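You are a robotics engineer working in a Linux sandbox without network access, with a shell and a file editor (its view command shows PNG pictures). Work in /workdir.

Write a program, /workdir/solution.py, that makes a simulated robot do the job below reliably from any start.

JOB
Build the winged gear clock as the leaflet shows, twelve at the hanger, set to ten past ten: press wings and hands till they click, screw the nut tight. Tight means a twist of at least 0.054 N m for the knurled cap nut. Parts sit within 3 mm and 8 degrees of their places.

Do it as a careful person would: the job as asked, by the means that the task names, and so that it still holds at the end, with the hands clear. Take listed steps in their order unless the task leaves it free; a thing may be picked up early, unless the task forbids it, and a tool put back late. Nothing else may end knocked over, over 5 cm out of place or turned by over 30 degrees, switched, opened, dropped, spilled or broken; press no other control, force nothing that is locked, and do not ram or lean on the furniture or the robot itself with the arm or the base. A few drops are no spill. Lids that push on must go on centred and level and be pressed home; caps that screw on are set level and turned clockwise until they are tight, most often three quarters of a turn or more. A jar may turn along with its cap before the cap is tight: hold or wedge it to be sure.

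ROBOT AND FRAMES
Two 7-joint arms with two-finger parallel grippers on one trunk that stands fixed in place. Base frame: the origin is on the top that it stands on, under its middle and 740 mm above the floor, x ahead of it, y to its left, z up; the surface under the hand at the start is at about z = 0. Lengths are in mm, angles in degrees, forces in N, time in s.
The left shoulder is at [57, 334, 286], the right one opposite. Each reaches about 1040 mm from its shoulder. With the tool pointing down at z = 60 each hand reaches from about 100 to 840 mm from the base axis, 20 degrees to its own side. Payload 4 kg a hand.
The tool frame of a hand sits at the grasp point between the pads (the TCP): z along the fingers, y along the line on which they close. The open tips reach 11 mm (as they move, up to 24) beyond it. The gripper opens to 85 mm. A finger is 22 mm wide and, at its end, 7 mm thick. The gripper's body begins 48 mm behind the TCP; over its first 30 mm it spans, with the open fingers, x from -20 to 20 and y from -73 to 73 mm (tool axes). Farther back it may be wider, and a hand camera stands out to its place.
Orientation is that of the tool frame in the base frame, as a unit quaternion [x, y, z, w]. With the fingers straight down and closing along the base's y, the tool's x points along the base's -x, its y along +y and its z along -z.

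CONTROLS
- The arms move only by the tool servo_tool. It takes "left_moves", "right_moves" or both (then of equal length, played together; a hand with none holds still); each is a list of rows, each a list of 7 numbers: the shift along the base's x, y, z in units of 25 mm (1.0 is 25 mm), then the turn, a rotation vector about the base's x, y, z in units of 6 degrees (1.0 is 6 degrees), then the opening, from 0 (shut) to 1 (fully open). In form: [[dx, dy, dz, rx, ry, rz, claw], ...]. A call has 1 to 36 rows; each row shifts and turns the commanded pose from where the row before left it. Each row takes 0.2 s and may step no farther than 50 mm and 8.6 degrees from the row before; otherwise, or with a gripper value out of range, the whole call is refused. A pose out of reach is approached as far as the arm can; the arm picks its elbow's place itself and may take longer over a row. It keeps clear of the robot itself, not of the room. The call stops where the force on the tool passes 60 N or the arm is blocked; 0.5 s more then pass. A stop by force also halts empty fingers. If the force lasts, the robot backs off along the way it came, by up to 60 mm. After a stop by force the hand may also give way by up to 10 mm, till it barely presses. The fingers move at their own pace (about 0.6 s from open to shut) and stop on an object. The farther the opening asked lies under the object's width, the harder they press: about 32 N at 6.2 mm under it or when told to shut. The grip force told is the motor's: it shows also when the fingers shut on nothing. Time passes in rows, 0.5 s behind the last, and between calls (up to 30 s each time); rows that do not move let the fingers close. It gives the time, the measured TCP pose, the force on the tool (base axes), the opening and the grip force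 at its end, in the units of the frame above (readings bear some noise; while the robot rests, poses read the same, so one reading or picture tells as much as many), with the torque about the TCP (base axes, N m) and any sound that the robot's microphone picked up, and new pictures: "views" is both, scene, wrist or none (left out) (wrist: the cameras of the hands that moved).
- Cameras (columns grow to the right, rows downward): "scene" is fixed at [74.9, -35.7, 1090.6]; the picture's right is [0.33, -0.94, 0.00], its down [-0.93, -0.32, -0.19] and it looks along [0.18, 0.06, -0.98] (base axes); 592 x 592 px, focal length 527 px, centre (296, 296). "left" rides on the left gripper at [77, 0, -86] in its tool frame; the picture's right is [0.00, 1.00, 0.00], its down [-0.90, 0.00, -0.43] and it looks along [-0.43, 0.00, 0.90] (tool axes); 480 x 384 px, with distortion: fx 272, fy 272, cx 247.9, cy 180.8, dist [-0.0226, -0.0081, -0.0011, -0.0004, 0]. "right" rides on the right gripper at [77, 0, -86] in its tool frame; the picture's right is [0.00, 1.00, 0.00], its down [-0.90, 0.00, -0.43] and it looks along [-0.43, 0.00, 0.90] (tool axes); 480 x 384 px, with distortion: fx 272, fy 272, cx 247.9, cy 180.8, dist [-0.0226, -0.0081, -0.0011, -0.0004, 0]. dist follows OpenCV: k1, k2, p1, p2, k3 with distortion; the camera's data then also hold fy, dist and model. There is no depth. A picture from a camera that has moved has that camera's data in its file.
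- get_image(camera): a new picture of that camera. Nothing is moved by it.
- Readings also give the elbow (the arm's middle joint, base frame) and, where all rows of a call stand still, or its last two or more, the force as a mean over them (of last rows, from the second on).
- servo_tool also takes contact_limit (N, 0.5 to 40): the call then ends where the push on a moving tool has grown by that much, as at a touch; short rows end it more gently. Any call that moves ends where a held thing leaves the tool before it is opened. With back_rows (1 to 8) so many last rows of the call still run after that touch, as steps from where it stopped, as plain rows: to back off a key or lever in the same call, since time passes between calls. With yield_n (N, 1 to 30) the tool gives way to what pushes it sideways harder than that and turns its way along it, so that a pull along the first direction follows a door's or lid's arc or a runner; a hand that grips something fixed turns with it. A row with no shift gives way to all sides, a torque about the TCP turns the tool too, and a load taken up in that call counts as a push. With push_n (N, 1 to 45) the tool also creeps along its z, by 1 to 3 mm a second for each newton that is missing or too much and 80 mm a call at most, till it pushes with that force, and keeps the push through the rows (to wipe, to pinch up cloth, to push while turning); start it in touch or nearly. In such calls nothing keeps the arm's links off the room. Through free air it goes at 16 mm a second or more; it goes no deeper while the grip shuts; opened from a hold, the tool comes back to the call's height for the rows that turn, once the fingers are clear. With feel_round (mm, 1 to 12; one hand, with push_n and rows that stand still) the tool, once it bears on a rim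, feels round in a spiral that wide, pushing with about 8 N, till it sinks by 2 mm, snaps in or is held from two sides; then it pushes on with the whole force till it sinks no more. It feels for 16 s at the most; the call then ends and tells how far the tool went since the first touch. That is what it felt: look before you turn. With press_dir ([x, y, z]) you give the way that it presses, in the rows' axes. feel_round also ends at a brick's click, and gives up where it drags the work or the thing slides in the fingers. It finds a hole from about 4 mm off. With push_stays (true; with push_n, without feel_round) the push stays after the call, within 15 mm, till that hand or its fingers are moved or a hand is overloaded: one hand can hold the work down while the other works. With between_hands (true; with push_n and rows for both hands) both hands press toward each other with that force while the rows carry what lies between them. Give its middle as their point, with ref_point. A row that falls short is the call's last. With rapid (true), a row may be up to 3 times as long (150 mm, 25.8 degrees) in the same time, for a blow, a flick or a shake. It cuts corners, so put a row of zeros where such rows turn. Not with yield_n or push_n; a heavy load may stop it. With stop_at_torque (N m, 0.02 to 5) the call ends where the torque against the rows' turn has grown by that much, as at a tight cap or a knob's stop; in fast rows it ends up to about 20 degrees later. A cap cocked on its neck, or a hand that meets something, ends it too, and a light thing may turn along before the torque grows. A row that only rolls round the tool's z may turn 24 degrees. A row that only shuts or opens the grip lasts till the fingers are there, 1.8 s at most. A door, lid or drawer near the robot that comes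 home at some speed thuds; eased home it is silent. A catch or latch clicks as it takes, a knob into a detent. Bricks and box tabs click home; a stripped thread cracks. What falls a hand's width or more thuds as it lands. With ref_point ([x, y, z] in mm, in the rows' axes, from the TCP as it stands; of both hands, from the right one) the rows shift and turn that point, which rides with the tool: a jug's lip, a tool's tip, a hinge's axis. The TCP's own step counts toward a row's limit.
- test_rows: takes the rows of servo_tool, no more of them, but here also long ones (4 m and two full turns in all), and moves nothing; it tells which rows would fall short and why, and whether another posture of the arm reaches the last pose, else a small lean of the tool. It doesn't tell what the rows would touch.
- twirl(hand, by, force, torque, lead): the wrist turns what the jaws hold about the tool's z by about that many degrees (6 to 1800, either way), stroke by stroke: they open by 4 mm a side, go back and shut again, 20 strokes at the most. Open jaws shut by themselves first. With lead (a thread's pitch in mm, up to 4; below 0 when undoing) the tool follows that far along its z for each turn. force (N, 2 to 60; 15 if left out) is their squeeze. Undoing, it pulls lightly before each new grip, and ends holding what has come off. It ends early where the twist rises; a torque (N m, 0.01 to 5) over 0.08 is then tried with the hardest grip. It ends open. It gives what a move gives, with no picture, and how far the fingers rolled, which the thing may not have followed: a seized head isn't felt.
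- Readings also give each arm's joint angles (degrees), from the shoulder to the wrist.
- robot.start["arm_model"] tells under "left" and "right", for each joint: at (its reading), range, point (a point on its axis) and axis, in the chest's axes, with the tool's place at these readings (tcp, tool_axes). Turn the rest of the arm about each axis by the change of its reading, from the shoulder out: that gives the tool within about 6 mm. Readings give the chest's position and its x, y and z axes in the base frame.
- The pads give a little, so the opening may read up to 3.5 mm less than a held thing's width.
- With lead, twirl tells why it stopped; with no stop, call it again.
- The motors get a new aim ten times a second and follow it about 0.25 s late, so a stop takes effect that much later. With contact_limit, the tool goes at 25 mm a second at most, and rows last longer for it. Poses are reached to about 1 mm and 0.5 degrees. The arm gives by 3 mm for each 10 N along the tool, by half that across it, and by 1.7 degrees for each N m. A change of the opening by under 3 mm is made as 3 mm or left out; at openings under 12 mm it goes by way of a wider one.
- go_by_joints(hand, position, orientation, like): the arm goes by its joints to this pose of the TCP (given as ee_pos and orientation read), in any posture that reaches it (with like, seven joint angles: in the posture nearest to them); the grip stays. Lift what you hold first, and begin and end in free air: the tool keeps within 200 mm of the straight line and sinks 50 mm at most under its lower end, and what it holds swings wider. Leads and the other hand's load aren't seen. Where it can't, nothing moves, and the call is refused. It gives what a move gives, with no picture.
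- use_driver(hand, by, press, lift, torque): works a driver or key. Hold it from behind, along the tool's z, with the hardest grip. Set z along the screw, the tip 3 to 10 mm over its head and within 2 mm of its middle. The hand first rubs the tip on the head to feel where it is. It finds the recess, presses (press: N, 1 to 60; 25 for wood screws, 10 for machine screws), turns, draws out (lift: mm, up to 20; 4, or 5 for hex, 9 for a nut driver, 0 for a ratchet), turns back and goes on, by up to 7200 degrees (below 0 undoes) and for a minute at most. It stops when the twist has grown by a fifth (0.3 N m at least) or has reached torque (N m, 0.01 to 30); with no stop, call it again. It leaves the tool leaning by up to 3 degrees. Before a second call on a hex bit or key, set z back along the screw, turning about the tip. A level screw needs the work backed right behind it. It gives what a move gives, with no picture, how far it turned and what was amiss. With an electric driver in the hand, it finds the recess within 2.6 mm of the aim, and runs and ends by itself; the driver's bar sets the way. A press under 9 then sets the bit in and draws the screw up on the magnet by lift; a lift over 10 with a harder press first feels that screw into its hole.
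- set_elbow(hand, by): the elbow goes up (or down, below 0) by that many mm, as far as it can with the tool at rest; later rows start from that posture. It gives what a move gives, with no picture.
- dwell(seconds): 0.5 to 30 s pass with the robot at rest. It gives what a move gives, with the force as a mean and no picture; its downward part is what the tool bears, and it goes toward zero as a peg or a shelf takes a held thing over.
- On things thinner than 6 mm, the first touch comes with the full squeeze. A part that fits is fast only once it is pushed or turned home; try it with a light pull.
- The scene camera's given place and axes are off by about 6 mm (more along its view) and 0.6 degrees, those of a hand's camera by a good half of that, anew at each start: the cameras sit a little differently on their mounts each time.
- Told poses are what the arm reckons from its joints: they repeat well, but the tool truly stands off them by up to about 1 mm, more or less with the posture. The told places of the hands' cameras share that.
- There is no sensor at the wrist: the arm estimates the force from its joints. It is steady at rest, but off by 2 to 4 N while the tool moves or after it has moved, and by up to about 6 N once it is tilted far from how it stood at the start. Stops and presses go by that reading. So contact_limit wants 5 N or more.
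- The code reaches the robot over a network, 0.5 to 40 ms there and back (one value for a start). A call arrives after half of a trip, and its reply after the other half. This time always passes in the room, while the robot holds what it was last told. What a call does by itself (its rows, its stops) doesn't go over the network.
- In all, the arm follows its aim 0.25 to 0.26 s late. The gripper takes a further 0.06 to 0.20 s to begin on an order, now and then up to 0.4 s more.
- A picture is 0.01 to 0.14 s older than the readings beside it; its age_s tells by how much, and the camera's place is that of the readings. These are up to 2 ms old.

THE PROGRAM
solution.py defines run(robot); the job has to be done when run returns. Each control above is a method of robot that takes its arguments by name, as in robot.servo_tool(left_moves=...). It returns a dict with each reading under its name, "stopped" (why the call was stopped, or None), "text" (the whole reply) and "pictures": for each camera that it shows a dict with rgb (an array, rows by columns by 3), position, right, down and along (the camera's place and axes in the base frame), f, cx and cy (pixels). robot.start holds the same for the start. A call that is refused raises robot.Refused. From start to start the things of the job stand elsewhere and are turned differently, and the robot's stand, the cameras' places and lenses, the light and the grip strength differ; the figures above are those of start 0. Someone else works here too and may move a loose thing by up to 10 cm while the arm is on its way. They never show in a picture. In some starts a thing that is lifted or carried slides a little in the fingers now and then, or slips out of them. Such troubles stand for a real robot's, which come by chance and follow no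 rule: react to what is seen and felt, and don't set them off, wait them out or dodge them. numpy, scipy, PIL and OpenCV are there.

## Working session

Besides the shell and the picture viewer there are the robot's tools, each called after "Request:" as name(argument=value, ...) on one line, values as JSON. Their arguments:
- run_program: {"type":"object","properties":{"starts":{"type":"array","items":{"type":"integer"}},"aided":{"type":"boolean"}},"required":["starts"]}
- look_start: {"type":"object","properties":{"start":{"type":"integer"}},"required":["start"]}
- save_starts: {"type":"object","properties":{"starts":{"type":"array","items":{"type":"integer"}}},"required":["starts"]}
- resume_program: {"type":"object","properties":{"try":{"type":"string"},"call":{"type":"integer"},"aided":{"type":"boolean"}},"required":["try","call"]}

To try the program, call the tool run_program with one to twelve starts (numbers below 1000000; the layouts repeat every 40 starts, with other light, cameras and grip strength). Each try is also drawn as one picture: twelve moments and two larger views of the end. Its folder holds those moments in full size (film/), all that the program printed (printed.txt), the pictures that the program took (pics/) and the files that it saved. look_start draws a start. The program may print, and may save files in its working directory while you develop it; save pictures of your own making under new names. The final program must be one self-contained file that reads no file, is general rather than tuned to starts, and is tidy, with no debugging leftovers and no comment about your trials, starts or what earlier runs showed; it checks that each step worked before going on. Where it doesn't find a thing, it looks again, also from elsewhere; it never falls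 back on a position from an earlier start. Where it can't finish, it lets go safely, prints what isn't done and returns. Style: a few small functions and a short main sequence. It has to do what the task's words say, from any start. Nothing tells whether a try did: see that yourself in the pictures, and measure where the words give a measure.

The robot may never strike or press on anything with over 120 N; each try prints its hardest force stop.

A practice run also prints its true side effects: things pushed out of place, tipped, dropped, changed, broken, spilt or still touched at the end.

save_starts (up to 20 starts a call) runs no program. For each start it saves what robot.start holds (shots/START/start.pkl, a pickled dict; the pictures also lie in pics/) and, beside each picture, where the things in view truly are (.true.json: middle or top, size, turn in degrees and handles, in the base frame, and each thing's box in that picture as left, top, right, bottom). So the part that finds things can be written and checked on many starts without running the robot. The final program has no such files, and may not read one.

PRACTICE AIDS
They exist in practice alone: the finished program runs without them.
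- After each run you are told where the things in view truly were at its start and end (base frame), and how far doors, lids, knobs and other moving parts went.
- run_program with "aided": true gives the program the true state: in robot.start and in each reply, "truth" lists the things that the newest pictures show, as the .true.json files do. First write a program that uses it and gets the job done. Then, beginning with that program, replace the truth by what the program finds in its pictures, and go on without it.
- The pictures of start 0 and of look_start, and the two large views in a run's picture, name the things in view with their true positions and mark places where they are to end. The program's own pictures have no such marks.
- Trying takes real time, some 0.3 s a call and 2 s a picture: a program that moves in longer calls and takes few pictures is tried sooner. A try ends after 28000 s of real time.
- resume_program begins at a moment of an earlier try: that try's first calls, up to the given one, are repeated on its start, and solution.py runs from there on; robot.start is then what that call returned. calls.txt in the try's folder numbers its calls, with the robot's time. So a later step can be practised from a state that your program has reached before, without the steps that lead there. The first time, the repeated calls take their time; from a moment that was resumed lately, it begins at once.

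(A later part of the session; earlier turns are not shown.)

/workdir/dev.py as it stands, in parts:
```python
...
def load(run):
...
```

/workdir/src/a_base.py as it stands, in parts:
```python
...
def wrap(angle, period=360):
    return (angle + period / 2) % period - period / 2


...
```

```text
truly, at the end (base frame, mm): clock plaque middle [282.0, 92.0, 32.0], turned -127.0 degrees; numeral ring middle [276.0, 96.0, 23.0], turned -127.0 degrees; large brass gear middle [305.0, 109.0, 28.0], turned -67.0 degrees; copper gear middle [271.0, 63.0, 28.0], turned 17.0 degrees; steel gear middle [247.0, 119.0, 28.0], turned 142.0 degrees; verdigris gear middle [305.0, 78.0, 32.0], turned -36.0 degrees; small black gear middle [236.0, 95.0, 32.0], turned -129.0 degrees; hour hand middle [293.0, 103.0, 43.0], turned -72.0 degrees; minute hand middle [276.0, 68.0, 51.0], turned -180.0 degrees; left wing middle [368.0, 181.0, 24.0], turned -128.0 degrees; right wing middle [219.0, -15.0, 24.0], turned -126.0 degrees; knurled cap nut middle [275.0, 97.0, 62.0], turned -152.0 degrees
truly, parts that move: door lever turns from 0 (shut) to 40 (open) degrees: -0 at the start, -0 to -0 on the way, -0 at the end
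an -0 hub [ 0.  0. 23.] seat
 653  1181     recognise #126 [340. -77.  11.] ['^cap n 0.34', 'cap n 0.52'] missing 0
 653  1181    confirm #126 left 0.52 [296.8 -94.    7.5] tilt 0 err [0.8 0.1 0.5] t0/0 y-0
 653  1181    plan #126 left lean -0 hub [ 0. -0. 19.] seat
 659  1195    move #127 {'contact_limit': 8}  off [-0.6 -0.1 -0.3] F [-0.3 -2.2  1.2]
 660  1196    move #127 shut 17.5
 661  1197   put_on 
 664  1200     fit_held #128 0.34 hub [-0.1  0.2 18.9] turned [ 0.  -0.2  2.4] w 17.5 | on seat [ 0.5  0.2 19.2] -2.3 err [-0.4  0.2  1.3] t0/0 y-0
 664  1200     see_plaque #128 0.36 [276.6  96.3   0.2] -127.5  err [ 0.7 -0.2] -1
 665  1201     move #128 {'contact_limit': 8}  off [-0.5  0.5 -0.5] F [ 1.3 -1.4  0.3]
 666  1202     move #128 {'contact_limit': 8}  off [ 0.   0.3 -0.4] F [-0.2  0.9  2.1]
 667  1202     fit_held #129 0.32 hub [ 0.5  0.4 19.4] turned [-0.   1.5  0.4] w 17.5 | on seat [0.3 0.5 8.6] 1.9 err [-0.3 -1.   0.8] t2/0 y-0
 667  1202     see_plaque #129 0.36 [276.6  96.1   0.1] -127.6  err [ 0.7 -0.3] -1
 668  1203     move #129 {'contact_limit': 8}  off [-0.3 -0.1 -0.3] F [0.8 1.5 1.6]
 669  1204     move #129 {'contact_limit': 8}  off [-0.  -0.4 -0.4] F [1.4 1.1 1.1]
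 670  1205    move #129 {'contact_limit': 6} touch off [-0.3 -0.2  3.2] F [ 1.4 -0.1  1.3]
 679  1216    see_plaque #131 0.38 [276.7  96.4  -0. ] -127.7  err [ 0.8 -0.1] -1
 679  1216    misfit #131 cap nut 0.42 [0.2 0.  0.5] tilt 0.5 yaw 0.4 err [ 0.6 -0.8  0.5] t0/0 y-0
 679  1216    screw 
 682  1221     see_plaque #132 0.34 [276.3  96.1  -0.1] -127.6  err [ 0.4 -0.4] -1
 684  1223     move #132 {'contact_limit': 8}  off [-0.3  0.  -0.4] F [0.9 0.3 1.6]
 685  1224     move #132 shut 17.5
 686  1226     move #132 {'push_n': 8, 'press_dir': [0, 0, -1]}  off [-0.1  0.2 -0.3] F [0.8 2.6 7.6]
 687  1288     twirl None ['fingers rolled: 960.0', 'strokes: 6'] [275.6, 96.1, 86.7]
 688  1358     twirl None ['fingers rolled: 900.0', 'strokes: 6'] [275.6, 96.5, 84.8]
 689  1395     twirl the twist at the wrist rose to the torque asked for ['fingers rolled: 296.0', 'strokes: 4'] [275.6, 96.7, 83.5]
 690  1406     twirl the twist at the wrist rose to the torque asked for ['fingers rolled: 2.0', 'strokes: 2'] [275.8, 96.8, 83.4]
 698  1419    see_plaque #134 0.38 [275.7  96.4   0. ] -127.7  err [ 0.8 -1.1] -1
 698  1419    misfit #134 cap nut 0.44 [-0.1  0.5 -3.5] tilt 1.0 yaw 7.4 err [ 1.  -0.9  1.5] t1/0 y0
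The clock is built.
 703  1427  drift 25.2 pictures 135 real 2201 cpu 190

start 20: the program ran to its end; ended at 1290 s after 637 calls; force stops 0; side effects: none; picture: runs/016_start20/film.png
truly, at the start (base frame, mm): clock plaque middle [272.0, -252.0, 32.0], turned 140.0 degrees; numeral ring middle [187.0, 56.0, 13.0], turned 65.0 degrees; large brass gear middle [305.0, -601.0, 14.0], turned -96.0 degrees; copper gear middle [226.0, -477.0, 14.0], turned -68.0 degrees; steel gear middle [312.0, -538.0, 14.0], turned -96.0 degrees; verdigris gear middle [205.0, -643.0, 11.0], turned -113.0 degrees; small black gear middle [190.0, -565.0, 14.0], turned 157.0 degrees; hour hand middle [304.0, -477.0, 12.0], turned -138.0 degrees; minute hand middle [374.0, -536.0, 12.0], turned -15.0 degrees; left wing middle [426.0, 142.0, 14.0], turned 52.0 degrees; right wing middle [433.0, 11.0, 14.0], turned 88.0 degrees; knurled cap nut middle [471.0, -543.0, 7.0], turned 128.0 degrees; clock leaflet middle [620.0, -202.0, 133.0], turned -89.0 degrees; gear board middle [291.0, -544.0, 4.0], turned -96.0 degrees; floral paper pad middle [630.0, -625.0, 6.0], turned -88.0 degrees; ring board middle [325.0, 44.0, 4.0], turned -86.0 degrees
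truly, at the end (base frame, mm): clock plaque middle [271.0, -252.0, 32.0], turned 140.0 degrees; numeral ring middle [277.0, -246.0, 23.0], turned 140.0 degrees; large brass gear middle [288.0, -276.0, 28.0], turned -101.0 degrees; copper gear middle [244.0, -240.0, 28.0], turned -5.0 degrees; steel gear middle [300.0, -219.0, 28.0], turned -132.0 degrees; verdigris gear middle [256.0, -275.0, 32.0], turned -119.0 degrees; small black gear middle [277.0, -205.0, 32.0], turned -161.0 degrees; hour hand middle [281.0, -264.0, 43.0], turned -166.0 degrees; minute hand middle [248.0, -240.0, 51.0], turned 78.0 degrees; left wing middle [357.0, -342.0, 24.0], turned 142.0 degrees; right wing middle [169.0, -179.0, 24.0], turned 133.0 degrees; knurled cap nut middle [277.0, -246.0, 62.0], turned 145.0 degrees; gear board middle [291.0, -544.0, 4.0], turned -96.0 degrees
 0.  0. 19.] seat
 583  1034     recognise #115 [ 470. -542.    7.] ['cap n 0.48'] missing 0
 583  1034    confirm #115 right 0.48 [ 470.6 -542.4    7.9] tilt 0 err [-0.5  0.6  0.9] t0/0 y-0
 583  1034    plan #115 right lean -0 hub [ 0. -0. 19.] seat
 589  1041    move #116 {'contact_limit': 8}  off [ 0.2  0.4 -0.1] F [1.3 0.  0.6]
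 590  1042    move #116 shut 17.6
 591  1043   put_on 
 594  1046     fit_held #117 0.32 hub [-0.  -0.7 19. ] turned [ 0.  -0.4  3.1] w 17.6 | on seat [ 0.4 -0.1 18.8] -3.4 err [-0.4  0.3  0.9] t0/0 y-0
 594  1046     see_plaque #117 0.38 [ 276.7 -245.     0. ] 139.5  err [-1.1  0.2] -0
 595  1048     move #117 {'contact_limit': 8}  off [0.5 0.5 0.4] F [0.1 0.2 0.4]
 596  1048     move #117 {'contact_limit': 8}  off [0.  0.1 0.1] F [ 1.  -0.2  0.7]
 597  1048     fit_held #118 0.29 hub [ 0.3 -0.8 19.2] turned [0.1 0.7 2.9] w 17.6 | on seat [-0.1 -0.4  9.4] -0.1 err [-0.1  1.3  1.4] t1/0 y-0
 597  1048     see_plaque #118 0.39 [ 276.6 -244.9    0.1] 139.5  err [-1.2  0.3] -1
 598  1050     move #118 {'contact_limit': 8}  off [0.9 0.4 0.3] F [ 0.7 -0.3  0.2]
 599  1050     move #118 {'contact_limit': 8}  off [ 0.5  0.2 -0.1] F [ 0.7 -0.4  0.1]
 600  1052    move #118 {'contact_limit': 6} touch off [0.6 0.1 4.2] F [ 1.4 -0.1  2.3]
 609  1062    see_plaque #120 0.39 [ 276.6 -245.2    0.1] 139.4  err [-1.3 -0. ] -1
 609  1062    misfit #120 cap nut 0.37 [ 0.1 -0.2  0.3] tilt 0.7 yaw 2.8 err [-0.3  0.9  0.4] t1/0 y-0
 609  1062    screw 
 616  1076     see_plaque #121 0.33 [ 277.3 -245.3    0.1] 139.8  err [-0.5 -0.2] -0
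 618  1079     move #121 {'contact_limit': 8}  off [-0.3  0.4 -0.5] F [0.7 0.5 1.6]
 619  1080     move #121 shut 17.6
 620  1082     move #121 {'push_n': 8, 'press_dir': [0, 0, -1]}  off [-0.1  0.4  0.6] F [-0.3  3.3  8. ]
 621  1142     twirl None ['fingers rolled: 870.0', 'strokes: 6'] [277.0, -245.7, 87.5]
 622  1211     twirl None ['fingers rolled: 900.0', 'strokes: 6'] [276.7, -245.8, 86.4]
 623  1258     twirl the twist at the wrist rose to the torque asked for ['fingers rolled: 373.0', 'strokes: 5'] [276.7, -245.8, 85.8]
 624  1270     twirl the twist at the wrist rose to the torque asked for ['fingers rolled: 2.0', 'strokes: 2'] [276.6, -246.0, 85.7]
 632  1281    see_plaque #123 0.37 [ 276.7 -245.5    0.1] 139.8  err [-0.1 -0.4] -0
 632  1281    misfit #123 cap nut 0.40 [-0.3  0.8 -3.6] tilt 5.0 yaw -4.4 err [-0.2  0.2  1.5] t5/0 y-0
The clock is built.
 637  1290  drift 26.7 pictures 124 real 2037 cpu 188

start 24: the program ran to its end; ended at 1467 s after 717 calls; force stops 0; side effects: none; picture: runs/016_start24/film.png
truly, at the start (base frame, mm): clock plaque middle [200.0, -6.0, 32.0], turned -170.0 degrees; numeral ring middle [237.0, 306.0, 13.0], turned -80.0 degrees; large brass gear middle [286.0, -402.0, 14.0], turned -91.0 degrees; copper gear middle [203.0, -239.0, 12.0], turned 175.0 degrees; steel gear middle [287.0, -339.0, 14.0], turned -91.0 degrees; verdigris gear middle [201.0, -423.0, 14.0], turned -16.0 degrees; small black gear middle [150.0, -335.0, 14.0], turned 34.0 degrees; hour hand middle [225.0, -310.0, 12.0], turned 179.0 degrees; minute hand middle [348.0, -293.0, 12.0], turned 45.0 degrees; left wing middle [380.0, 381.0, 14.0], turned -20.0 degrees; right wing middle [397.0, 257.0, 14.0], turned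 -81.0 degrees; knurled cap nut middle [404.0, -444.0, 15.0], turned 172.0 degrees; clock leaflet middle [578.0, -11.0, 133.0], turned -88.0 degrees; floral paper pad middle [580.0, -425.0, 6.0], turned -88.0 degrees; ring board middle [301.0, 297.0, 4.0], turned -81.0 degrees; gear board middle [267.0, -347.0, 4.0], turned -91.0 degrees
truly, at the end (base frame, mm): clock plaque middle [195.0, -3.0, 32.0], turned -174.0 degrees; numeral ring middle [194.0, 5.0, 23.0], turned -173.0 degrees; large brass gear middle [223.0, -8.0, 28.0], turned -115.0 degrees; copper gear middle [167.0, -15.0, 28.0], turned 114.0 degrees; steel gear middle [190.0, 40.0, 28.0], turned -174.0 degrees; verdigris gear middle [201.0, -30.0, 32.0], turned 7.0 degrees; small black gear middle [165.0, 33.0, 32.0], turned -83.0 degrees; hour hand middle [210.0, -4.0, 43.0], turned -118.0 degrees; minute hand middle [168.0, -9.0, 51.0], turned 118.0 degrees; left wing middle [319.0, -5.0, 24.0], turned -176.0 degrees; right wing middle [75.0, -33.0, 24.0], turned -169.0 degrees; knurled cap nut middle [194.0, 5.0, 62.0], turned -93.0 degrees
ean -0 hub [ 0.  0. 19.] seat
 666  1214     recognise #130 [ 403. -445.   16.] ['cap n 0.57'] missing 0
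 666  1214    confirm #130 right 0.57 [ 403.4 -445.2   15.7] tilt 0 err [-0.6 -1.2  0.7] t0/0 y-0
 666  1214    plan #130 right lean -0 hub [ 0.  0. 19.] seat
 672  1223    move #131 {'contact_limit': 8}  off [-0.1 -0.  -0.5] F [-1.1 -0.9 -0.1]
 673  1224    move #131 shut 17.6
 674  1225   put_on 
 678  1233     fit_held #132 0.36 hub [-0.  -0.4 19. ] turned [0.  0.1 3.2] w 17.6 | on seat [ 0.   0.2 19.3] -3.2 err [-0.5 -0.9  0.4] t0/0 y0
 678  1233     see_plaque #132 0.37 [194.8   3.9   0.2] -174.6  err [-0.3 -1. ] -1
 679  1234     move #132 {'contact_limit': 8}  off [-0.5  0.3 -0. ] F [ 1.8 -1.4 -1. ]
 680  1235     move #132 {'contact_limit': 8}  off [ 0.2  0.2 -0.2] F [ 0.3 -1.2  0.5]
 681  1235     fit_held #133 0.28 hub [ 0.1 -0.  19.1] turned [0.1 1.1 5.4] w 17.6 | on seat [-0.7 -0.2  9.2] -2.4 err [ 0.4 -0.9  0.4] t1/0 y0
 681  1235     see_plaque #133 0.37 [194.8   3.8   0.2] -174.5  err [-0.4 -1.2] -0
 682  1236     move #133 {'contact_limit': 8}  off [-0.1 -0.1  0.1] F [-1.3 -0.7  0.2]
 683  1237     move #133 {'contact_limit': 8}  off [0.2 0.4 0.1] F [-0.9 -0.3  0.2]
 684  1238    move #133 {'contact_limit': 6} touch off [0.6 0.2 2.9] F [-1.3 -1.1  2.2]
 693  1250    see_plaque #135 0.36 [194.5   4.7   0.1] -174.6  err [-0.6 -0.3] -1
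 693  1250    misfit #135 cap nut 0.41 [ 0.2  0.7 -0.1] tilt 1.6 yaw -11.7 err [-0.5 -0.9 -0. ] t2/0 y-0
 693  1250    screw 
 696  1256     see_plaque #136 0.33 [194.7   4.6   0.1] -174.5  err [-0.5 -0.4] -1
 698  1258     move #136 {'contact_limit': 8}  off [-0.8 -0.4 -0.2] F [-1.4 -1.1  0.4]
 699  1260     move #136 shut 18.0
 700  1261     move #136 {'push_n': 8, 'press_dir': [0, 0, -1]}  off [ 0.1 -0.5  0.1] F [ 0.3 -3.7  8.2]
 701  1323     twirl None ['fingers rolled: 940.0', 'strokes: 6'] [195.2, 3.8, 86.7]
 702  1393     twirl None ['fingers rolled: 900.0', 'strokes: 6'] [195.0, 4.7, 85.3]
 703  1431     twirl the twist at the wrist rose to the torque asked for ['fingers rolled: 322.0', 'strokes: 4'] [194.7, 4.7, 85.1]
 704  1442     twirl the twist at the wrist rose to the torque asked for ['fingers rolled: 2.0', 'strokes: 2'] [194.6, 4.8, 85.1]
 712  1456    see_plaque #138 0.35 [193.6   5.1   0.1] -174.3  err [-0.5 -0.8] -0
 712  1456    misfit #138 cap nut 0.43 [-0.1 -0.1 -4.5] tilt 1.3 yaw 3.5 err [-0.3  0.1  0.6] t1/0 y0
The clock is built.
 717  1467  drift 24.8 pictures 139 real 2182 cpu 197

start 25: the program ran to its end; ended at 1992 s after 936 calls; force stops 0; side effects: none; picture: runs/016_start25/film.png
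truly, at the start (base frame, mm): clock plaque middle [360.0, -248.0, 32.0], turned 22.0 degrees; numeral ring middle [233.0, 61.0, 13.0], turned 69.0 degrees; large brass gear middle [331.0, -638.0, 14.0], turned -58.0 degrees; copper gear middle [276.0, -497.0, 14.0], turned -5.0 degrees; steel gear middle [350.0, -541.0, 14.0], turned -93.0 degrees; verdigris gear middle [227.0, -601.0, 14.0], turned -93.0 degrees; small black gear middle [205.0, -553.0, 14.0], turned -172.0 degrees; hour hand middle [304.0, -437.0, 12.0], turned 30.0 degrees; minute hand middle [437.0, -456.0, 12.0], turned -97.0 degrees; left wing middle [362.0, 179.0, 14.0], turned -66.0 degrees; right wing middle [414.0, 26.0, 14.0], turned -157.0 degrees; knurled cap nut middle [435.0, -631.0, 15.0], turned 58.0 degrees; gear board middle [330.0, -548.0, 4.0], turned -93.0 degrees; floral paper pad middle [630.0, -625.0, 6.0], turned -88.0 degrees; clock leaflet middle [621.0, -238.0, 133.0], turned -89.0 degrees; ring board middle [316.0, 59.0, 4.0], turned -68.0 degrees
truly, at the end (base frame, mm): clock plaque middle [384.0, -210.0, 32.0], turned 31.0 degrees; numeral ring middle [390.0, -217.0, 23.0], turned 31.0 degrees; large brass gear middle [357.0, -218.0, 28.0], turned -29.0 degrees; copper gear middle [405.0, -188.0, 28.0], turned 103.0 degrees; steel gear middle [407.0, -248.0, 28.0], turned 30.0 degrees; verdigris gear middle [368.0, -188.0, 32.0], turned -59.0 degrees; small black gear middle [426.0, -231.0, 32.0], turned -59.0 degrees; hour hand middle [370.0, -216.0, 43.0], turned 86.0 degrees; minute hand middle [404.0, -192.0, 51.0], turned -31.0 degrees; left wing middle [271.0, -261.0, 24.0], turned 30.0 degrees; right wing middle [482.0, -135.0, 24.0], turned 34.0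 degrees; knurled cap nut middle [389.0, -217.0, 62.0], turned 120.0 degrees; gear board middle [330.0, -548.0, 4.0], turned -93.0 degrees
t lean -0 hub [ 0. -0. 19.] seat
 886  1738     recognise #177 [ 436. -631.   15.] ['cap n 0.58'] missing 0
 886  1738    confirm #177 right 0.58 [ 435.9 -631.4   15.3] tilt 0 err [ 0.9 -0.4  0.3] t0/0 y0
 886  1738    plan #177 right lean -0 hub [ 0. -0. 19.] seat
 892  1748    move #178 {'contact_limit': 8}  off [-0.2 -0.5 -0.3] F [0.7 0.  1. ]
 893  1749    move #178 shut 18.0
 894  1750   put_on 
 897  1755     fit_held #179 0.32 hub [-0.4  0.1 18.8] turned [-0.1 -0.4 -3.4] w 18.0 | on seat [-0.3  0.6 19.5] 3.1 err [ 0.7 -0.1  0.7] t0/0 y0
 897  1755     see_plaque #179 0.33 [ 390.1 -217.     0.1] 31.1  err [0.4 0.7] 0
 898  1756     move #179 {'contact_limit': 8}  off [-0.2  0.   1.1] F [ 0.5 -0.3  0.4]
 899  1757     move #179 {'contact_limit': 8}  off [-0.5  0.1 -0.2] F [1.5 0.3 1.7]
 900  1757     fit_held #180 0.25 hub [-0.1  0.6 19. ] turned [-0.1  1.9 -0.4] w 18.0 | on seat [-0.  -0.1  9.1] -3.3 err [ 1.9 -0.2  0.2] t2/0 y0
 900  1757     see_plaque #180 0.34 [ 390.3 -217.3    0. ] 31.2  err [0.6 0.4] 0
 901  1758     move #180 {'contact_limit': 8}  off [-0.   0.2  0.3] F [1.2 0.5 0.6]
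 902  1759     move #180 {'contact_limit': 8}  off [-0.3  0.3  0.1] F [0.9 0.4 0.2]
 903  1760    move #180 {'contact_limit': 6} touch off [-0.  -0.2  3.3] F [ 1.9 -0.8  2.3]
 912  1772    see_plaque #182 0.38 [ 390.3 -217.3    0.2] 31.1  err [0.7 0.4] 0
 912  1772    misfit #182 cap nut 0.43 [-0.2 -0.1  0.8] tilt 0.5 yaw 0.9 err [ 1.2 -0.4  0.9] t1/0 y0
 912  1772    screw 
 915  1781     see_plaque #183 0.32 [ 390.5 -217.    -0. ] 31.1  err [0.8 0.7] 0
 917  1783     move #183 {'contact_limit': 8}  off [-0.5 -0.1 -0.8] F [1.1 0.5 0.9]
 918  1785     move #183 shut 17.5
 919  1787     move #183 {'push_n': 8, 'press_dir': [0, 0, -1]}  off [-0.7 -0.1  0.4] F [-0.2 -0.7  7.8]
 920  1848     twirl None ['fingers rolled: 900.0', 'strokes: 6'] [389.2, -216.9, 86.3]
 921  1919     twirl None ['fingers rolled: 900.0', 'strokes: 6'] [388.7, -217.2, 84.5]
 922  1957     twirl the twist at the wrist rose to the torque asked for ['fingers rolled: 322.0', 'strokes: 4'] [389.0, -217.6, 83.8]
 923  1968     twirl the twist at the wrist rose to the torque asked for ['fingers rolled: 2.0', 'strokes: 2'] [389.1, -217.6, 83.7]
 931  1982    see_plaque #185 0.36 [ 389.9 -217.5    0.1] 31.0  err [1.3 0.2] -0
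 931  1982    misfit #185 cap nut 0.40 [ 0.  -0.4 -4.1] tilt 0.7 yaw -7.1 err [ 1.1 -0.8  1. ] t1/0 y-0
The clock is built.
 936  1992  drift 37.8 pictures 186 real 2658 cpu 317

start 27: the program ran to its end; ended at 1611 s after 786 calls; force stops 0; side effects: none; picture: runs/016_start27/film.png
truly, at the start (base frame, mm): clock plaque middle [242.0, -237.0, 32.0], turned 76.0 degrees; numeral ring middle [199.0, 182.0, 13.0], turned -75.0 degrees; large brass gear middle [342.0, -633.0, 12.0], turned -40.0 degrees; copper gear middle [238.0, -476.0, 14.0], turned -84.0 degrees; steel gear middle [340.0, -536.0, 14.0], turned -17.0 degrees; verdigris gear middle [237.0, -585.0, 14.0], turned -111.0 degrees; small black gear middle [244.0, -534.0, 14.0], turned -84.0 degrees; hour hand middle [285.0, -458.0, 12.0], turned 10.0 degrees; minute hand middle [422.0, -476.0, 12.0], turned 8.0 degrees; left wing middle [408.0, 136.0, 14.0], turned -96.0 degrees; right wing middle [334.0, 6.0, 14.0], turned -40.0 degrees; knurled cap nut middle [477.0, -648.0, 7.0], turned 101.0 degrees; gear board middle [343.0, -524.0, 4.0], turned -84.0 degrees; clock leaflet middle [586.0, -111.0, 133.0], turned -88.0 degrees; ring board middle [246.0, 91.0, 4.0], turned -106.0 degrees; floral paper pad middle [630.0, -625.0, 6.0], turned -88.0 degrees
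truly, at the end (base frame, mm): clock plaque middle [245.0, -233.0, 32.0], turned 76.0 degrees; numeral ring middle [252.0, -235.0, 23.0], turned 77.0 degrees; large brass gear middle [231.0, -258.0, 28.0], turned -43.0 degrees; copper gear middle [243.0, -202.0, 28.0], turned 4.0 degrees; steel gear middle [288.0, -243.0, 28.0], turned -18.0 degrees; verdigris gear middle [218.0, -229.0, 32.0], turned -14.0 degrees; small black gear middle [289.0, -217.0, 32.0], turned 17.0 degrees; hour hand middle [243.0, -250.0, 43.0], turned 146.0 degrees; minute hand middle [245.0, -206.0, 51.0], turned 16.0 degrees; left wing middle [202.0, -349.0, 24.0], turned 76.0 degrees; right wing middle [261.0, -109.0, 24.0], turned 75.0 degrees; knurled cap nut middle [253.0, -235.0, 62.0], turned 153.0 degrees; gear board middle [343.0, -524.0, 4.0], turned -84.0 degrees
[-0. -0. 20.] seat
 736  1361     recognise #139 [320.   9.  15.] ['^cap n 0.39', 'cap n 0.51'] missing 0
 736  1361    confirm #139 left 0.51 [321.7   9.   15.6] tilt 0 err [-0.4 -0.1  0.6] t0/0 y-0
 736  1361    plan #139 left lean -0 hub [ 0. -0. 19.] seat
 742  1370    move #140 {'contact_limit': 8}  off [ 0.1  0.8 -1. ] F [ 0.2 -1.1  0.1]
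 743  1371    move #140 shut 18.1
 744  1372   put_on 
 747  1375     fit_held #141 0.28 hub [ 0.7 -0.8 19.5] turned [-0.1  1.4 -4.6] w 18.1 | on seat [ 0.  -1.2 18.9] 4.5 err [ 0.8 -0.1  0.8] t2/1 y-0
 747  1375     see_plaque #141 0.39 [ 253.1 -234.3   -0. ] 76.0  err [-0.6  0.9] 0
 748  1376     move #141 {'contact_limit': 8}  off [0.3 0.2 0.6] F [ 0.  -0.5 -0.5]
 749  1377     move #141 {'contact_limit': 8}  off [ 0.   0.8 -0.2] F [ 0.4 -0.6  1. ]
 750  1377     fit_held #142 0.29 hub [ 1.  -0.7 19.9] turned [0.1 1.9 1.6] w 18.1 | on seat [0.5 0.  8.9] -6.2 err [ 0.2  0.2 -0.1] t1/1 y0
 750  1377     see_plaque #142 0.39 [ 253.1 -234.3   -0. ] 76.0  err [-0.6  0.9] -0
 751  1378     move #142 {'contact_limit': 8}  off [ 0.1  0.3 -0.4] F [ 0.3 -0.2  0.2]
 752  1379     move #142 {'contact_limit': 8}  off [0.2 0.  0.1] F [ 0.3 -0.2  0.5]
 753  1380    move #142 {'contact_limit': 6} touch off [0.5 0.  3.3] F [-0.8 -0.9  1. ]
 762  1391    see_plaque #144 0.39 [ 253.1 -234.5   -0. ] 76.1  err [-0.6  0.7] 0
 762  1391    misfit #144 cap nut 0.39 [ 0.3  0.1 -0.1] tilt 1.7 yaw 2.3 err [ 0.1  1.  -0.1] t2/0 y-0
 762  1391    screw 
 765  1394     see_plaque #145 0.38 [ 253.3 -234.4   -0.1] 76.3  err [-0.5  0.8] 0
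 767  1397     move #145 {'contact_limit': 8}  off [ 0.   0.5 -1.1] F [-0.2 -1.1  1.7]
 768  1398     move #145 shut 18.1
 769  1400     move #145 {'push_n': 8, 'press_dir': [0, 0, -1]}  off [0.  0.4 0.1] F [-0.8  1.6  8.2]
 770  1460     twirl None ['fingers rolled: 860.0', 'strokes: 6'] [252.4, -234.8, 87.4]
 771  1530     twirl None ['fingers rolled: 900.0', 'strokes: 6'] [253.1, -234.6, 85.6]
 772  1578     twirl the twist at the wrist rose to the torque asked for ['fingers rolled: 373.0', 'strokes: 5'] [252.8, -234.4, 84.5]
 773  1589     twirl the twist at the wrist rose to the torque asked for ['fingers rolled: 2.0', 'strokes: 2'] [252.9, -234.4, 84.5]
 781  1602    see_plaque #147 0.38 [ 253.2 -234.6   -0.1] 76.1  err [-0.5  0.6] 0
 781  1602    misfit #147 cap nut 0.38 [-0.5 -0.2 -3.9] tilt 4.2 yaw 11.4 err [0.3 0.4 1. ] t4/0 y-0
The clock is built.
 786  1611  drift 33.4 pictures 148 real 2315 cpu 207

start 30: the program ran to its end; ended at 1575 s after 770 calls; force stops 0; side effects: none; picture: runs/016_start30/film.png
truly, at the start (base frame, mm): clock plaque middle [254.0, -215.0, 32.0], turned -177.0 degrees; numeral ring middle [208.0, 131.0, 13.0], turned -59.0 degrees; large brass gear middle [313.0, -596.0, 14.0], turned -87.0 degrees; copper gear middle [252.0, -422.0, 14.0], turned -141.0 degrees; steel gear middle [363.0, -519.0, 14.0], turned -93.0 degrees; verdigris gear middle [221.0, -578.0, 14.0], turned 108.0 degrees; small black gear middle [242.0, -520.0, 14.0], turned -93.0 degrees; hour hand middle [303.0, -487.0, 12.0], turned 177.0 degrees; minute hand middle [432.0, -480.0, 12.0], turned 89.0 degrees; left wing middle [406.0, 178.0, 11.0], turned -9.0 degrees; right wing middle [412.0, 6.0, 14.0], turned 174.0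 degrees; knurled cap nut middle [472.0, -650.0, 9.0], turned 180.0 degrees; gear board middle [342.0, -525.0, 4.0], turned -93.0 degrees; clock leaflet middle [563.0, -182.0, 133.0], turned -91.0 degrees; floral paper pad middle [630.0, -625.0, 6.0], turned -88.0 degrees; ring board middle [282.0, 70.0, 4.0], turned -95.0 degrees
truly, at the end (base frame, mm): clock plaque middle [255.0, -226.0, 32.0], turned 176.0 degrees; numeral ring middle [256.0, -217.0, 23.0], turned 176.0 degrees; large brass gear middle [282.0, -235.0, 28.0], turned -63.0 degrees; copper gear middle [226.0, -232.0, 28.0], turned -38.0 degrees; steel gear middle [259.0, -182.0, 28.0], turned -7.0 degrees; verdigris gear middle [256.0, -253.0, 32.0], turned 173.0 degrees; small black gear middle [232.0, -185.0, 32.0], turned -65.0 degrees; hour hand middle [270.0, -229.0, 43.0], turned -129.0 degrees; minute hand middle [230.0, -230.0, 51.0], turned 116.0 degrees; left wing middle [377.0, -249.0, 24.0], turned 174.0 degrees; right wing middle [132.0, -231.0, 24.0], turned 177.0 degrees; knurled cap nut middle [256.0, -217.0, 62.0], turned 141.0 degrees; gear board middle [342.0, -525.0, 4.0], turned -93.0 degrees
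 20.] seat
 720  1331     recognise #140 [330.   4.  20.] ['^cap n 0.40', 'cap n 0.53'] missing 0
 720  1331    confirm #140 left 0.53 [335.9   9.7  15.5] tilt 0 err [-0.  -0.3  0.5] t0/0 y0
 720  1331    plan #140 left lean -0 hub [ 0.  0. 19.] seat
 726  1340    move #141 {'contact_limit': 8}  off [-0.7 -0.2 -0. ] F [1.7 1.  2.9]
 727  1341    move #141 shut 17.7
 728  1342   put_on 
 731  1346     fit_held #142 0.34 hub [ 0.1  0.4 19.2] turned [-0.2  0.6  4.2] w 17.7 | on seat [ 0.1  0.  19.7] -3.9 err [ 0.2 -0.4  0.7] t1/1 y0
 731  1346     see_plaque #142 0.36 [ 256.4 -217.3    0.1] 175.8  err [-0.2 -1.3] -0
 732  1348     move #142 {'contact_limit': 8}  off [-0.6 -0.  -0.1] F [ 0.5 -1.1  1.9]
 733  1348     move #142 {'contact_limit': 8}  off [-0.   0.5 -0.1] F [0.2 0.7 2.6]
 734  1348     fit_held #143 0.29 hub [ 0.3  0.1 19.5] turned [0.2 2.3 4.1] w 17.7 | on seat [-0.4 -0.4  9. ] 0.4 err [ 0.8 -0.8  0.2] t2/1 y0
 734  1348     see_plaque #143 0.37 [ 256.7 -217.     0.1] 175.9  err [ 0. -1.] -0
 735  1350     move #143 {'contact_limit': 8}  off [-0.1  0.1  0.3] F [-0.6  0.8  1.5]
 736  1350     move #143 {'contact_limit': 8}  off [-0.1  0.3 -0. ] F [-0.6  0.9  1.7]
 737  1351    move #143 {'contact_limit': 6}  off [ 0.  -0.   3.2] F [0.9 1.3 6.9]
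 746  1362    see_plaque #145 0.38 [ 256.5 -217.2    0.2] 175.9  err [-0.2 -1.2] -0
 746  1362    misfit #145 cap nut 0.44 [-0.1 -0.1  0.6] tilt 0.6 yaw 12.8 err [-0.5 -0.2  0.8] t1/0 y-0
 746  1362    screw 
 749  1368     see_plaque #146 0.35 [ 256.3 -217.2    0.1] 175.9  err [-0.3 -1.1] -0
 751  1371     move #146 {'contact_limit': 8}  off [ 0.2  0.5 -0.2] F [ 0.  -0.2  2.7]
 752  1372     move #146 shut 18.0
 753  1374     move #146 {'push_n': 8, 'press_dir': [0, 0, -1]}  off [ 0.5  0.5 -0.2] F [-0.4  1.8  7.9]
 754  1435     twirl None ['fingers rolled: 920.0', 'strokes: 6'] [256.7, -217.5, 85.4]
 755  1505     twirl None ['fingers rolled: 900.0', 'strokes: 6'] [256.9, -217.6, 83.3]
 756  1543     twirl the twist at the wrist rose to the torque asked for ['fingers rolled: 322.0', 'strokes: 4'] [256.6, -217.5, 82.0]
 757  1554     twirl the twist at the wrist rose to the torque asked for ['fingers rolled: 2.0', 'strokes: 2'] [256.6, -217.5, 82.0]
 765  1566    see_plaque #148 0.38 [ 256.  -217.3    0.3] 175.8  err [ 0.3 -0.3] -0
 765  1566    misfit #148 cap nut 0.46 [-0.4  0.3 -4.4] tilt 1.7 yaw 0.8 err [ 0.2 -0.5  0.9] t2/0 y0
The clock is built.
 770  1575  drift 31.7 pictures 149 real 2305 cpu 201

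start 37: the program ran to its end; ended at 1957 s after 932 calls; force stops 0; side effects: none; picture: runs/016_start37/film.png
truly, at the start (base frame, mm): clock plaque middle [274.0, 66.0, 32.0], turned 155.0 degrees; numeral ring middle [221.0, 406.0, 13.0], turned -16.0 degrees; large brass gear middle [343.0, -346.0, 11.0], turned -66.0 degrees; copper gear middle [248.0, -160.0, 14.0], turned -165.0 degrees; steel gear middle [365.0, -204.0, 14.0], turned 146.0 degrees; verdigris gear middle [260.0, -281.0, 14.0], turned -145.0 degrees; small black gear middle [240.0, -235.0, 14.0], turned -90.0 degrees; hour hand middle [342.0, -126.0, 7.0], turned -4.0 degrees; minute hand middle [422.0, -158.0, 12.0], turned -2.0 degrees; left wing middle [428.0, 402.0, 14.0], turned 166.0 degrees; right wing middle [407.0, 267.0, 14.0], turned -12.0 degrees; knurled cap nut middle [491.0, -305.0, 9.0], turned 101.0 degrees; ring board middle [346.0, 346.0, 4.0], turned -101.0 degrees; clock leaflet middle [623.0, 68.0, 133.0], turned -90.0 degrees; gear board middle [340.0, -235.0, 4.0], turned -90.0 degrees; floral paper pad middle [630.0, -325.0, 6.0], turned -88.0 degrees
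truly, at the end (base frame, mm): clock plaque middle [240.0, 125.0, 32.0], turned 151.0 degrees; numeral ring middle [245.0, 133.0, 23.0], turned 153.0 degrees; large brass gear middle [260.0, 105.0, 28.0], turned 91.0 degrees; copper gear middle [210.0, 132.0, 28.0], turned -136.0 degrees; steel gear middle [261.0, 164.0, 28.0], turned 151.0 degrees; verdigris gear middle [230.0, 100.0, 32.0], turned 152.0 degrees; small black gear middle [236.0, 172.0, 32.0], turned -118.0 degrees; hour hand middle [248.0, 114.0, 43.0], turned -167.0 degrees; minute hand middle [215.0, 132.0, 51.0], turned 91.0 degrees; left wing middle [341.0, 53.0, 24.0], turned 150.0 degrees; right wing middle [125.0, 172.0, 24.0], turned 151.0 degrees; knurled cap nut middle [244.0, 132.0, 62.0], turned -30.0 degrees
 -0 hub [ 0.  0. 19.] seat
 881  1697     recognise #174 [396.  -4.   7.] ['^cap n 0.35', 'cap n 0.51'] missing 0
 881  1697    confirm #174 right 0.51 [396.1  -4.6   7. ] tilt 0 err [ 1.1 -1.6  0. ] t0/0 y0
 881  1697    plan #174 right lean -0 hub [ 0. -0. 19.] seat
 887  1712    move #175 {'contact_limit': 8}  off [ 0.1 -0.1 -0.1] F [ 0.8 -0.8 -0.9]
 888  1713    move #175 shut 18.0
 889  1714   put_on 
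 892  1717     fit_held #176 0.31 hub [-0.3  1.6 18.8] turned [0.  0.3 6.9] w 18.0 | on seat [-1.6  0.4 19.8] -7.2 err [ 1.7 -1.1  0.8] t1/0 y-0
 892  1717     see_plaque #176 0.34 [244.5 131.9   0.1] 150.8  err [ 1.1 -2. ] -0
 893  1718     move #176 {'contact_limit': 8}  off [0.5 0.3 0.4] F [ 0.6 -0.6 -2.5]
 894  1719     move #176 {'contact_limit': 8}  off [ 0.1 -0.2 -1.1] F [ 1.2  0.7 -1.3]
 895  1719     fit_held #177 0.26 hub [-0.5  1.6 18.8] turned [0.2 1.1 1.1] w 18.0 | on seat [-0.3  0.1  8.4] 5.7 err [ 1.7 -1.4  0.6] t1/0 y0
 895  1719     see_plaque #177 0.34 [244.4 131.8   0.1] 150.8  err [ 1. -2.] -0
 896  1720     move #177 {'contact_limit': 8}  off [ 0.4  0.3 -0.3] F [ 0.3 -0.1 -1.3]
 897  1721     move #177 {'contact_limit': 8}  off [ 0.3  0.3 -0.3] F [ 0.1 -0.3 -1.2]
 898  1722    move #177 {'contact_limit': 6} touch off [0.3 0.  3.6] F [-0.8  0.6  0.5]
 907  1735    see_plaque #179 0.38 [244.6 131.8   0.2] 150.9  err [ 1.3 -2.1] -0
 907  1735    misfit #179 cap nut 0.39 [-0.  -0.  -0.2] tilt 1.0 yaw -1.0 err [ 1.5 -1.2 -0.1] t1/0 y0
 907  1735    screw 
 910  1738     see_plaque #180 0.34 [244.5 131.7  -0. ] 150.8  err [ 1.1 -2.2] -0
 912  1741     move #180 {'contact_limit': 8}  off [ 0.3 -0.  -0. ] F [ 0.6 -0.1 -1.1]
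 913  1742     move #180 shut 17.7
 914  1744     move #180 {'push_n': 8, 'press_dir': [0, 0, -1]}  off [0.  0.9 0.1] F [-2.8 -1.5  8. ]
 915  1804     twirl None ['fingers rolled: 880.0', 'strokes: 6'] [245.1, 132.5, 88.0]
 916  1874     twirl None ['fingers rolled: 900.0', 'strokes: 6'] [244.2, 131.9, 86.3]
 917  1922     twirl the twist at the wrist rose to the torque asked for ['fingers rolled: 373.0', 'strokes: 5'] [244.1, 131.5, 85.3]
 918  1933     twirl the twist at the wrist rose to the torque asked for ['fingers rolled: 2.0', 'strokes: 2'] [244.0, 131.5, 85.2]
 926  1944    see_plaque #182 0.36 [245.4 130.9  -0. ] 150.8  err [ 1. -2.] -0
 926  1944    misfit #182 cap nut 0.44 [-0.1 -0.1 -4.4] tilt 1.1 yaw 12.9 err [ 1.5 -1.1  0.6] t1/0 y0
The clock is built.
 932  1957  drift 33.0 pictures 183 real 2597 cpu 241
```

```bash
cd /workdir; cat > t44.py <<'E'
import pickle,sys,numpy as np
from dev import wrap
want={'hour hand':55,'minute hand':-60,'left wing':0,'right wing':0}
for run in sys.argv[1:]:
    L=pickle.load(open(f'runs/{run}/log.pkl','rb'))['log']; print(run); T={}
    o={k:[] for k in want}
    for i,l in enumerate(L):
        T.update({t['name']:t for t in l['truth']})
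        for t in l['truth']:
            n=t['name']
            if n in want and (l['name'].startswith(n+'/put_on') or n in l['seated']):
                e=int(wrap(t['yaw']-T['clock plaque']['yaw']-want[n])); tag=l['name'].split('/')[-1][:4] if l['name'].startswith(n) else l['name'][:3]+':'
                if l['name'].startswith(n) or not o[n] or abs(e-o[n][-1][1])>1: o[n].append((tag,e,i,t['centre'][2]))
    for n in want: print('  ',n[:6],' '.join('%s%+d'%(a,b) for a,b,i,z in o[n]))
E
python t44.py $(cd runs; ls -d 016*)
```

```text
016_start1
   hour h line+0 line+0 insp-2 insp-2 pres-2 insp-2 insp-2
   minute line-3 line+0 insp+0 insp+0
   left w line+0 line-1 insp+0 insp+0 pres+0 insp-1 insp-1
   right  line+1 line+2 insp+3 insp+3
016_start10
   hour h line+0 line+1 insp-12 insp-12
   minute line-1 line+1 insp+0 insp+0
   left w line-1 line+0 insp+5 insp+5 insp+5 insp+5 insp+5 insp+5 insp+0 insp+0 pres+0 insp-1 insp-1
   right  line+3 line+1 insp-1 insp-1 pres-1 insp-1 insp-1
016_start12
   hour h line+0 line+1 insp+2 insp+2
   minute line+11 line+1 insp-1 insp-1
   left w line-1 line-1 insp+0 insp+0
   right  line+2 line+0 insp+1 insp+1 pres+1 insp+1 insp+1
016_start19
   hour h line+1 line+0 insp+0 insp+0
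   minute line-1 line+0 insp+8 insp+8
   left w line+1 line+0 insp-1 insp-1 pres-1 insp-1 insp-1
   right  line+2 line+0 insp+7 insp+7 insp+7 insp+7 insp+7 insp+7 insp+1 insp+1 pres+1 insp+1 insp+1
016_start20
   hour h line+7 line-1 insp-1 insp-1
   minute line-11 line-2 insp-2 insp-2
   left w line-1 line+0 insp+3 insp+3 pres+3 insp+2 insp+2
   right  line+1 line-7 insp-7 insp-7
016_start24
   hour h line+0 line+0 insp+0 insp+0
   minute line-1 line+0 insp-8 insp-8
   left w line-2 line-2 insp-2 insp-2
   right  line+3 line+2 insp+4 insp+4 pres+4 insp+4 insp+4
016_start25
   hour h line+2 line+0 insp+0 insp+0
   minute line-7 line-1 insp-2 insp-2
   left w line-1 line+0 insp-1 insp-1
   right  line+2 line+3 insp+3 insp+3 pres+3 insp+3 insp+3
016_start27
   hour h line-1 line+1 insp+15 insp+15
   minute line+1 line-1 insp+0 insp+0
   left w line-2 line+0 insp-1 insp-1 pres-1 insp+0 insp+0
   right  line+2 line+1 insp-1 insp-1 pres-1 insp-1 insp-1
016_start3
   hour h line+0 line+1 insp-2 insp-2
   minute line+0 line+1 insp+10 insp+10
   left w line-1 line-1 insp-1 insp-1 pres-1 insp-2 insp-2
   right  line-1 line+1 insp+3 insp+3 pres+3 insp+3 insp+3
016_start30
   hour h line+0 line+0 insp+0 insp+0
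   minute line-1 line+2 insp+0 insp+0
   left w line-1 line-2 insp-1 insp-1 pres-1 insp-1 insp-1
   right  line+0 line+1 insp+9 insp+9 insp+9 insp+9 insp+9 insp+9 insp+1 insp+1 pres+1 insp+1 insp+1
016_start37
   hour h line+1 line+1 insp-13 insp-13
   minute line+11 line+0 insp+0 insp+0
   left w line+3 line+0 insp+0 insp+0 pres+0 insp-1 insp-1
   right  line+1 line+0 insp+0 insp+0 pres+0 insp+0 insp+0
016_start4
   hour h line+2 line+0 insp+0 insp+0
   minute line+1 line-1 insp-2 insp-2
   left w line-1 line+2 insp+0 insp+0
   right  line+2 line+2 insp+7 insp+7 insp+1 insp+1 pres+1 insp+0 insp+0
```

```bash
cd /workdir; for s in 10 27 37; do echo == $s; sed -n '/=== hour/,/=== minute/p' runs/016_start$s/printed.txt | grep -v "recognise\|see_plaque" | tail -17 | cut -c1-175; done
```

```text
== 10
 572  1085   take 
 572  1085    plan #114 right lean -8 hub [ 0.  0. 24.] seat
 580  1097    confirm #116 right 0.43 [ 251.2 -444.3   12.7] tilt 1 err [-0.8  1.5  0.7] t1/0 y0
 580  1097    plan #116 right lean -8 hub [ 0.  0. 24.] seat
 586  1107    move #117 {'contact_limit': 8}  off [-0.7  0.9  0.5] F [-0.5  0.   0.9]
 587  1108    move #117 shut 17.6
 588  1108   put_on 
 591  1114     fit_held #118 0.32 hub [ 0.4 -0.2 24.6] turned [0.6 2.  1.4] w 17.6 | on seat [-0.3  0.8 40.7] -1.5 err [ 0.   1.2 -0.5] t2/1 y-1
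 592  1115     move #118 {'contact_limit': 8}  off [-1.1  0.   0.6] F [-0.9 -0.1 -0.2]
 593  1116     move #118 {'contact_limit': 8}  off [-1.   0.   0.1] F [-0.8  1.  -0.6]
 594  1116     fit_held #119 0.30 hub [ 0.3 -0.2 24.5] turned [0.5 1.1 1.4] w 17.6 | on seat [-0.3  0.8 31.2] 0.0 err [0.2 1.  0.2] t1/2 y-1
 595  1117     move #119 {'contact_limit': 8}  off [-0.8  0.1 -0.3] F [-1.3  2.1  0. ]
 596  1118     move #119 {'contact_limit': 8}  off [-0.8  0.  -0.2] F [-1.2  2.1  0. ]
 597  1120    HEARD snap
 597  1120    move #119 {'contact_limit': 6} touch off [-1.1  0.7  3.2] F [-0.9  0.8 -7. ]
 607  1138    misfit #121 hour hand 0.30 [-0.4 -0.1  0.7] tilt 6.5 yaw -12.4 err [-0.5  0.4 -0.2] t6/0 y-0
 607  1138  install =========== minute hand
== 27
 591  1134    confirm #115 right 0.40 [ 284.6 -457.    12. ] tilt 1 err [-0.4  1.2 -0. ] t1/0 y0
 591  1134    plan #115 right lean -8 hub [ 0. -0. 23.] seat
 597  1142    move #116 {'contact_limit': 8}  off [-0.5  0.1  0. ] F [ 0.3 -1.1  1.9]
 598  1143    move #116 shut 17.7
 599  1143   put_on 
 602  1150     travel #116 right JOINTS [  4.7  18.1 -27.1 135.8  13.4  36.7 -11.4] off 1.9 at [ 254.7 -232.2  106.1] elbow [187.9, -325.9, 687.0]
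 603  1150     fit_held #117 0.32 hub [ 1.1 -0.9 23.8] turned [-0.1 -0.6  0.7] w 17.7 | on seat [ 2.5 -0.9 39.3] -0.8 err [-0.8  0.5 -0.4] t0/1 y0
 604  1151     move #117 {'contact_limit': 8}  off [-1.1  1.3 -0.6] F [ 0.1  0.5 -0.6]
 605  1152     move #117 {'contact_limit': 8}  off [-0.8  1.1 -0.2] F [-0.6 -0.8  0.4]
 606  1152     fit_held #118 0.33 hub [ 1.  -0.7 23.7] turned [ 0.2 -0.4  0.8] w 17.7 | on seat [ 1.3 -0.1 30.8] -0.1 err [-0.8  0.3 -0.3] t1/1 y-1
 607  1153     move #118 {'contact_limit': 8}  off [-1.   0.7 -1. ] F [-0.3 -0.9 -1.1]
 608  1154     move #118 {'contact_limit': 8}  off [-0.7  0.9 -0.7] F [ 0.4 -0.6 -1.4]
 609  1156    move #118 {'contact_limit': 6} touch off [-0.7  0.6  5.1] F [ 0.  -2.1 -1.8]
 610  1158    HEARD snap
 610  1158    move #118 {'push_n': 16, 'press_dir': [0, 0, -1]}  off [-0.2  0.9 -4.2] F [ 2.5 -4.3 16.1]
 620  1170    misfit #120 hour hand 0.30 [ 0.1 -0.5  1.4] tilt 2.6 yaw 15.1 err [-0.3  0.8  0.6] t3/0 y0
 620  1170  install =========== minute hand
== 37
 724  1424    confirm #144 right 0.44 [263.4   8.1   4.2] tilt 0 err [ 1.5 -1.8  0.2] t0/0 y-0
 724  1424    plan #144 right lean -0 hub [-0. -0. 22.] seat
 730  1437    move #145 {'contact_limit': 8}  off [-0.7 -0.5  0.4] F [ 0.3  0.4 -0.7]
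 731  1438    move #145 shut 17.7
 732  1439   put_on 
 735  1445     travel #145 right JOINTS [  85.    39.8   26.1   92.4  -20.5   52.7 -105.1] off 1.0 at [240.5 138.  105.8] elbow [90.0, -60.0, 608.2]
 736  1445     fit_held #146 0.32 hub [ 1.1 -0.2 23.7] turned [-0.2  2.4 -0. ] w 17.7 | on seat [ 0.6  1.2 38.8] 0.3 err [ 0.6 -0.3 -1.1] t3/0 y-0
 737  1446     move #146 {'contact_limit': 8}  off [0.  0.  0.7] F [-1.1  1.1 -1.9]
 738  1447     move #146 {'contact_limit': 8}  off [-1.1 -0.9 -0.7] F [ 0.6  0.6 -0.3]
 739  1447     fit_held #147 0.33 hub [ 0.9 -0.2 23.8] turned [-0.3  3.7 -0.1] w 17.7 | on seat [ 1.2  0.3 30.2] 0.2 err [ 0.7 -0.  -0.3] t1/3 y-1
 740  1448     move #147 {'contact_limit': 8}  off [ 0.1 -0.2  0.1] F [-0.2  0.7 -0.8]
 741  1448     move #147 {'contact_limit': 8}  off [-0.1 -0.5 -0.2] F [-0.3  0.7 -0.8]
 742  1451    move #147 {'contact_limit': 6} touch off [-0.8  0.5  2.5] F [-0.1  0.4  2.4]
 743  1453    HEARD snap
 743  1453    move #147 {'push_n': 16, 'press_dir': [0, 0, -1]}  off [-0.5  0.7 -1.9] F [-2.3 -2.2 16.1]
 753  1470    misfit #149 hour hand 0.26 [ 0.1 -0.4 -0.2] tilt 2.4 yaw -14.7 err [ 1.1 -2.  -0.9] t2/0 y-2
 753  1470  install =========== minute hand
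```

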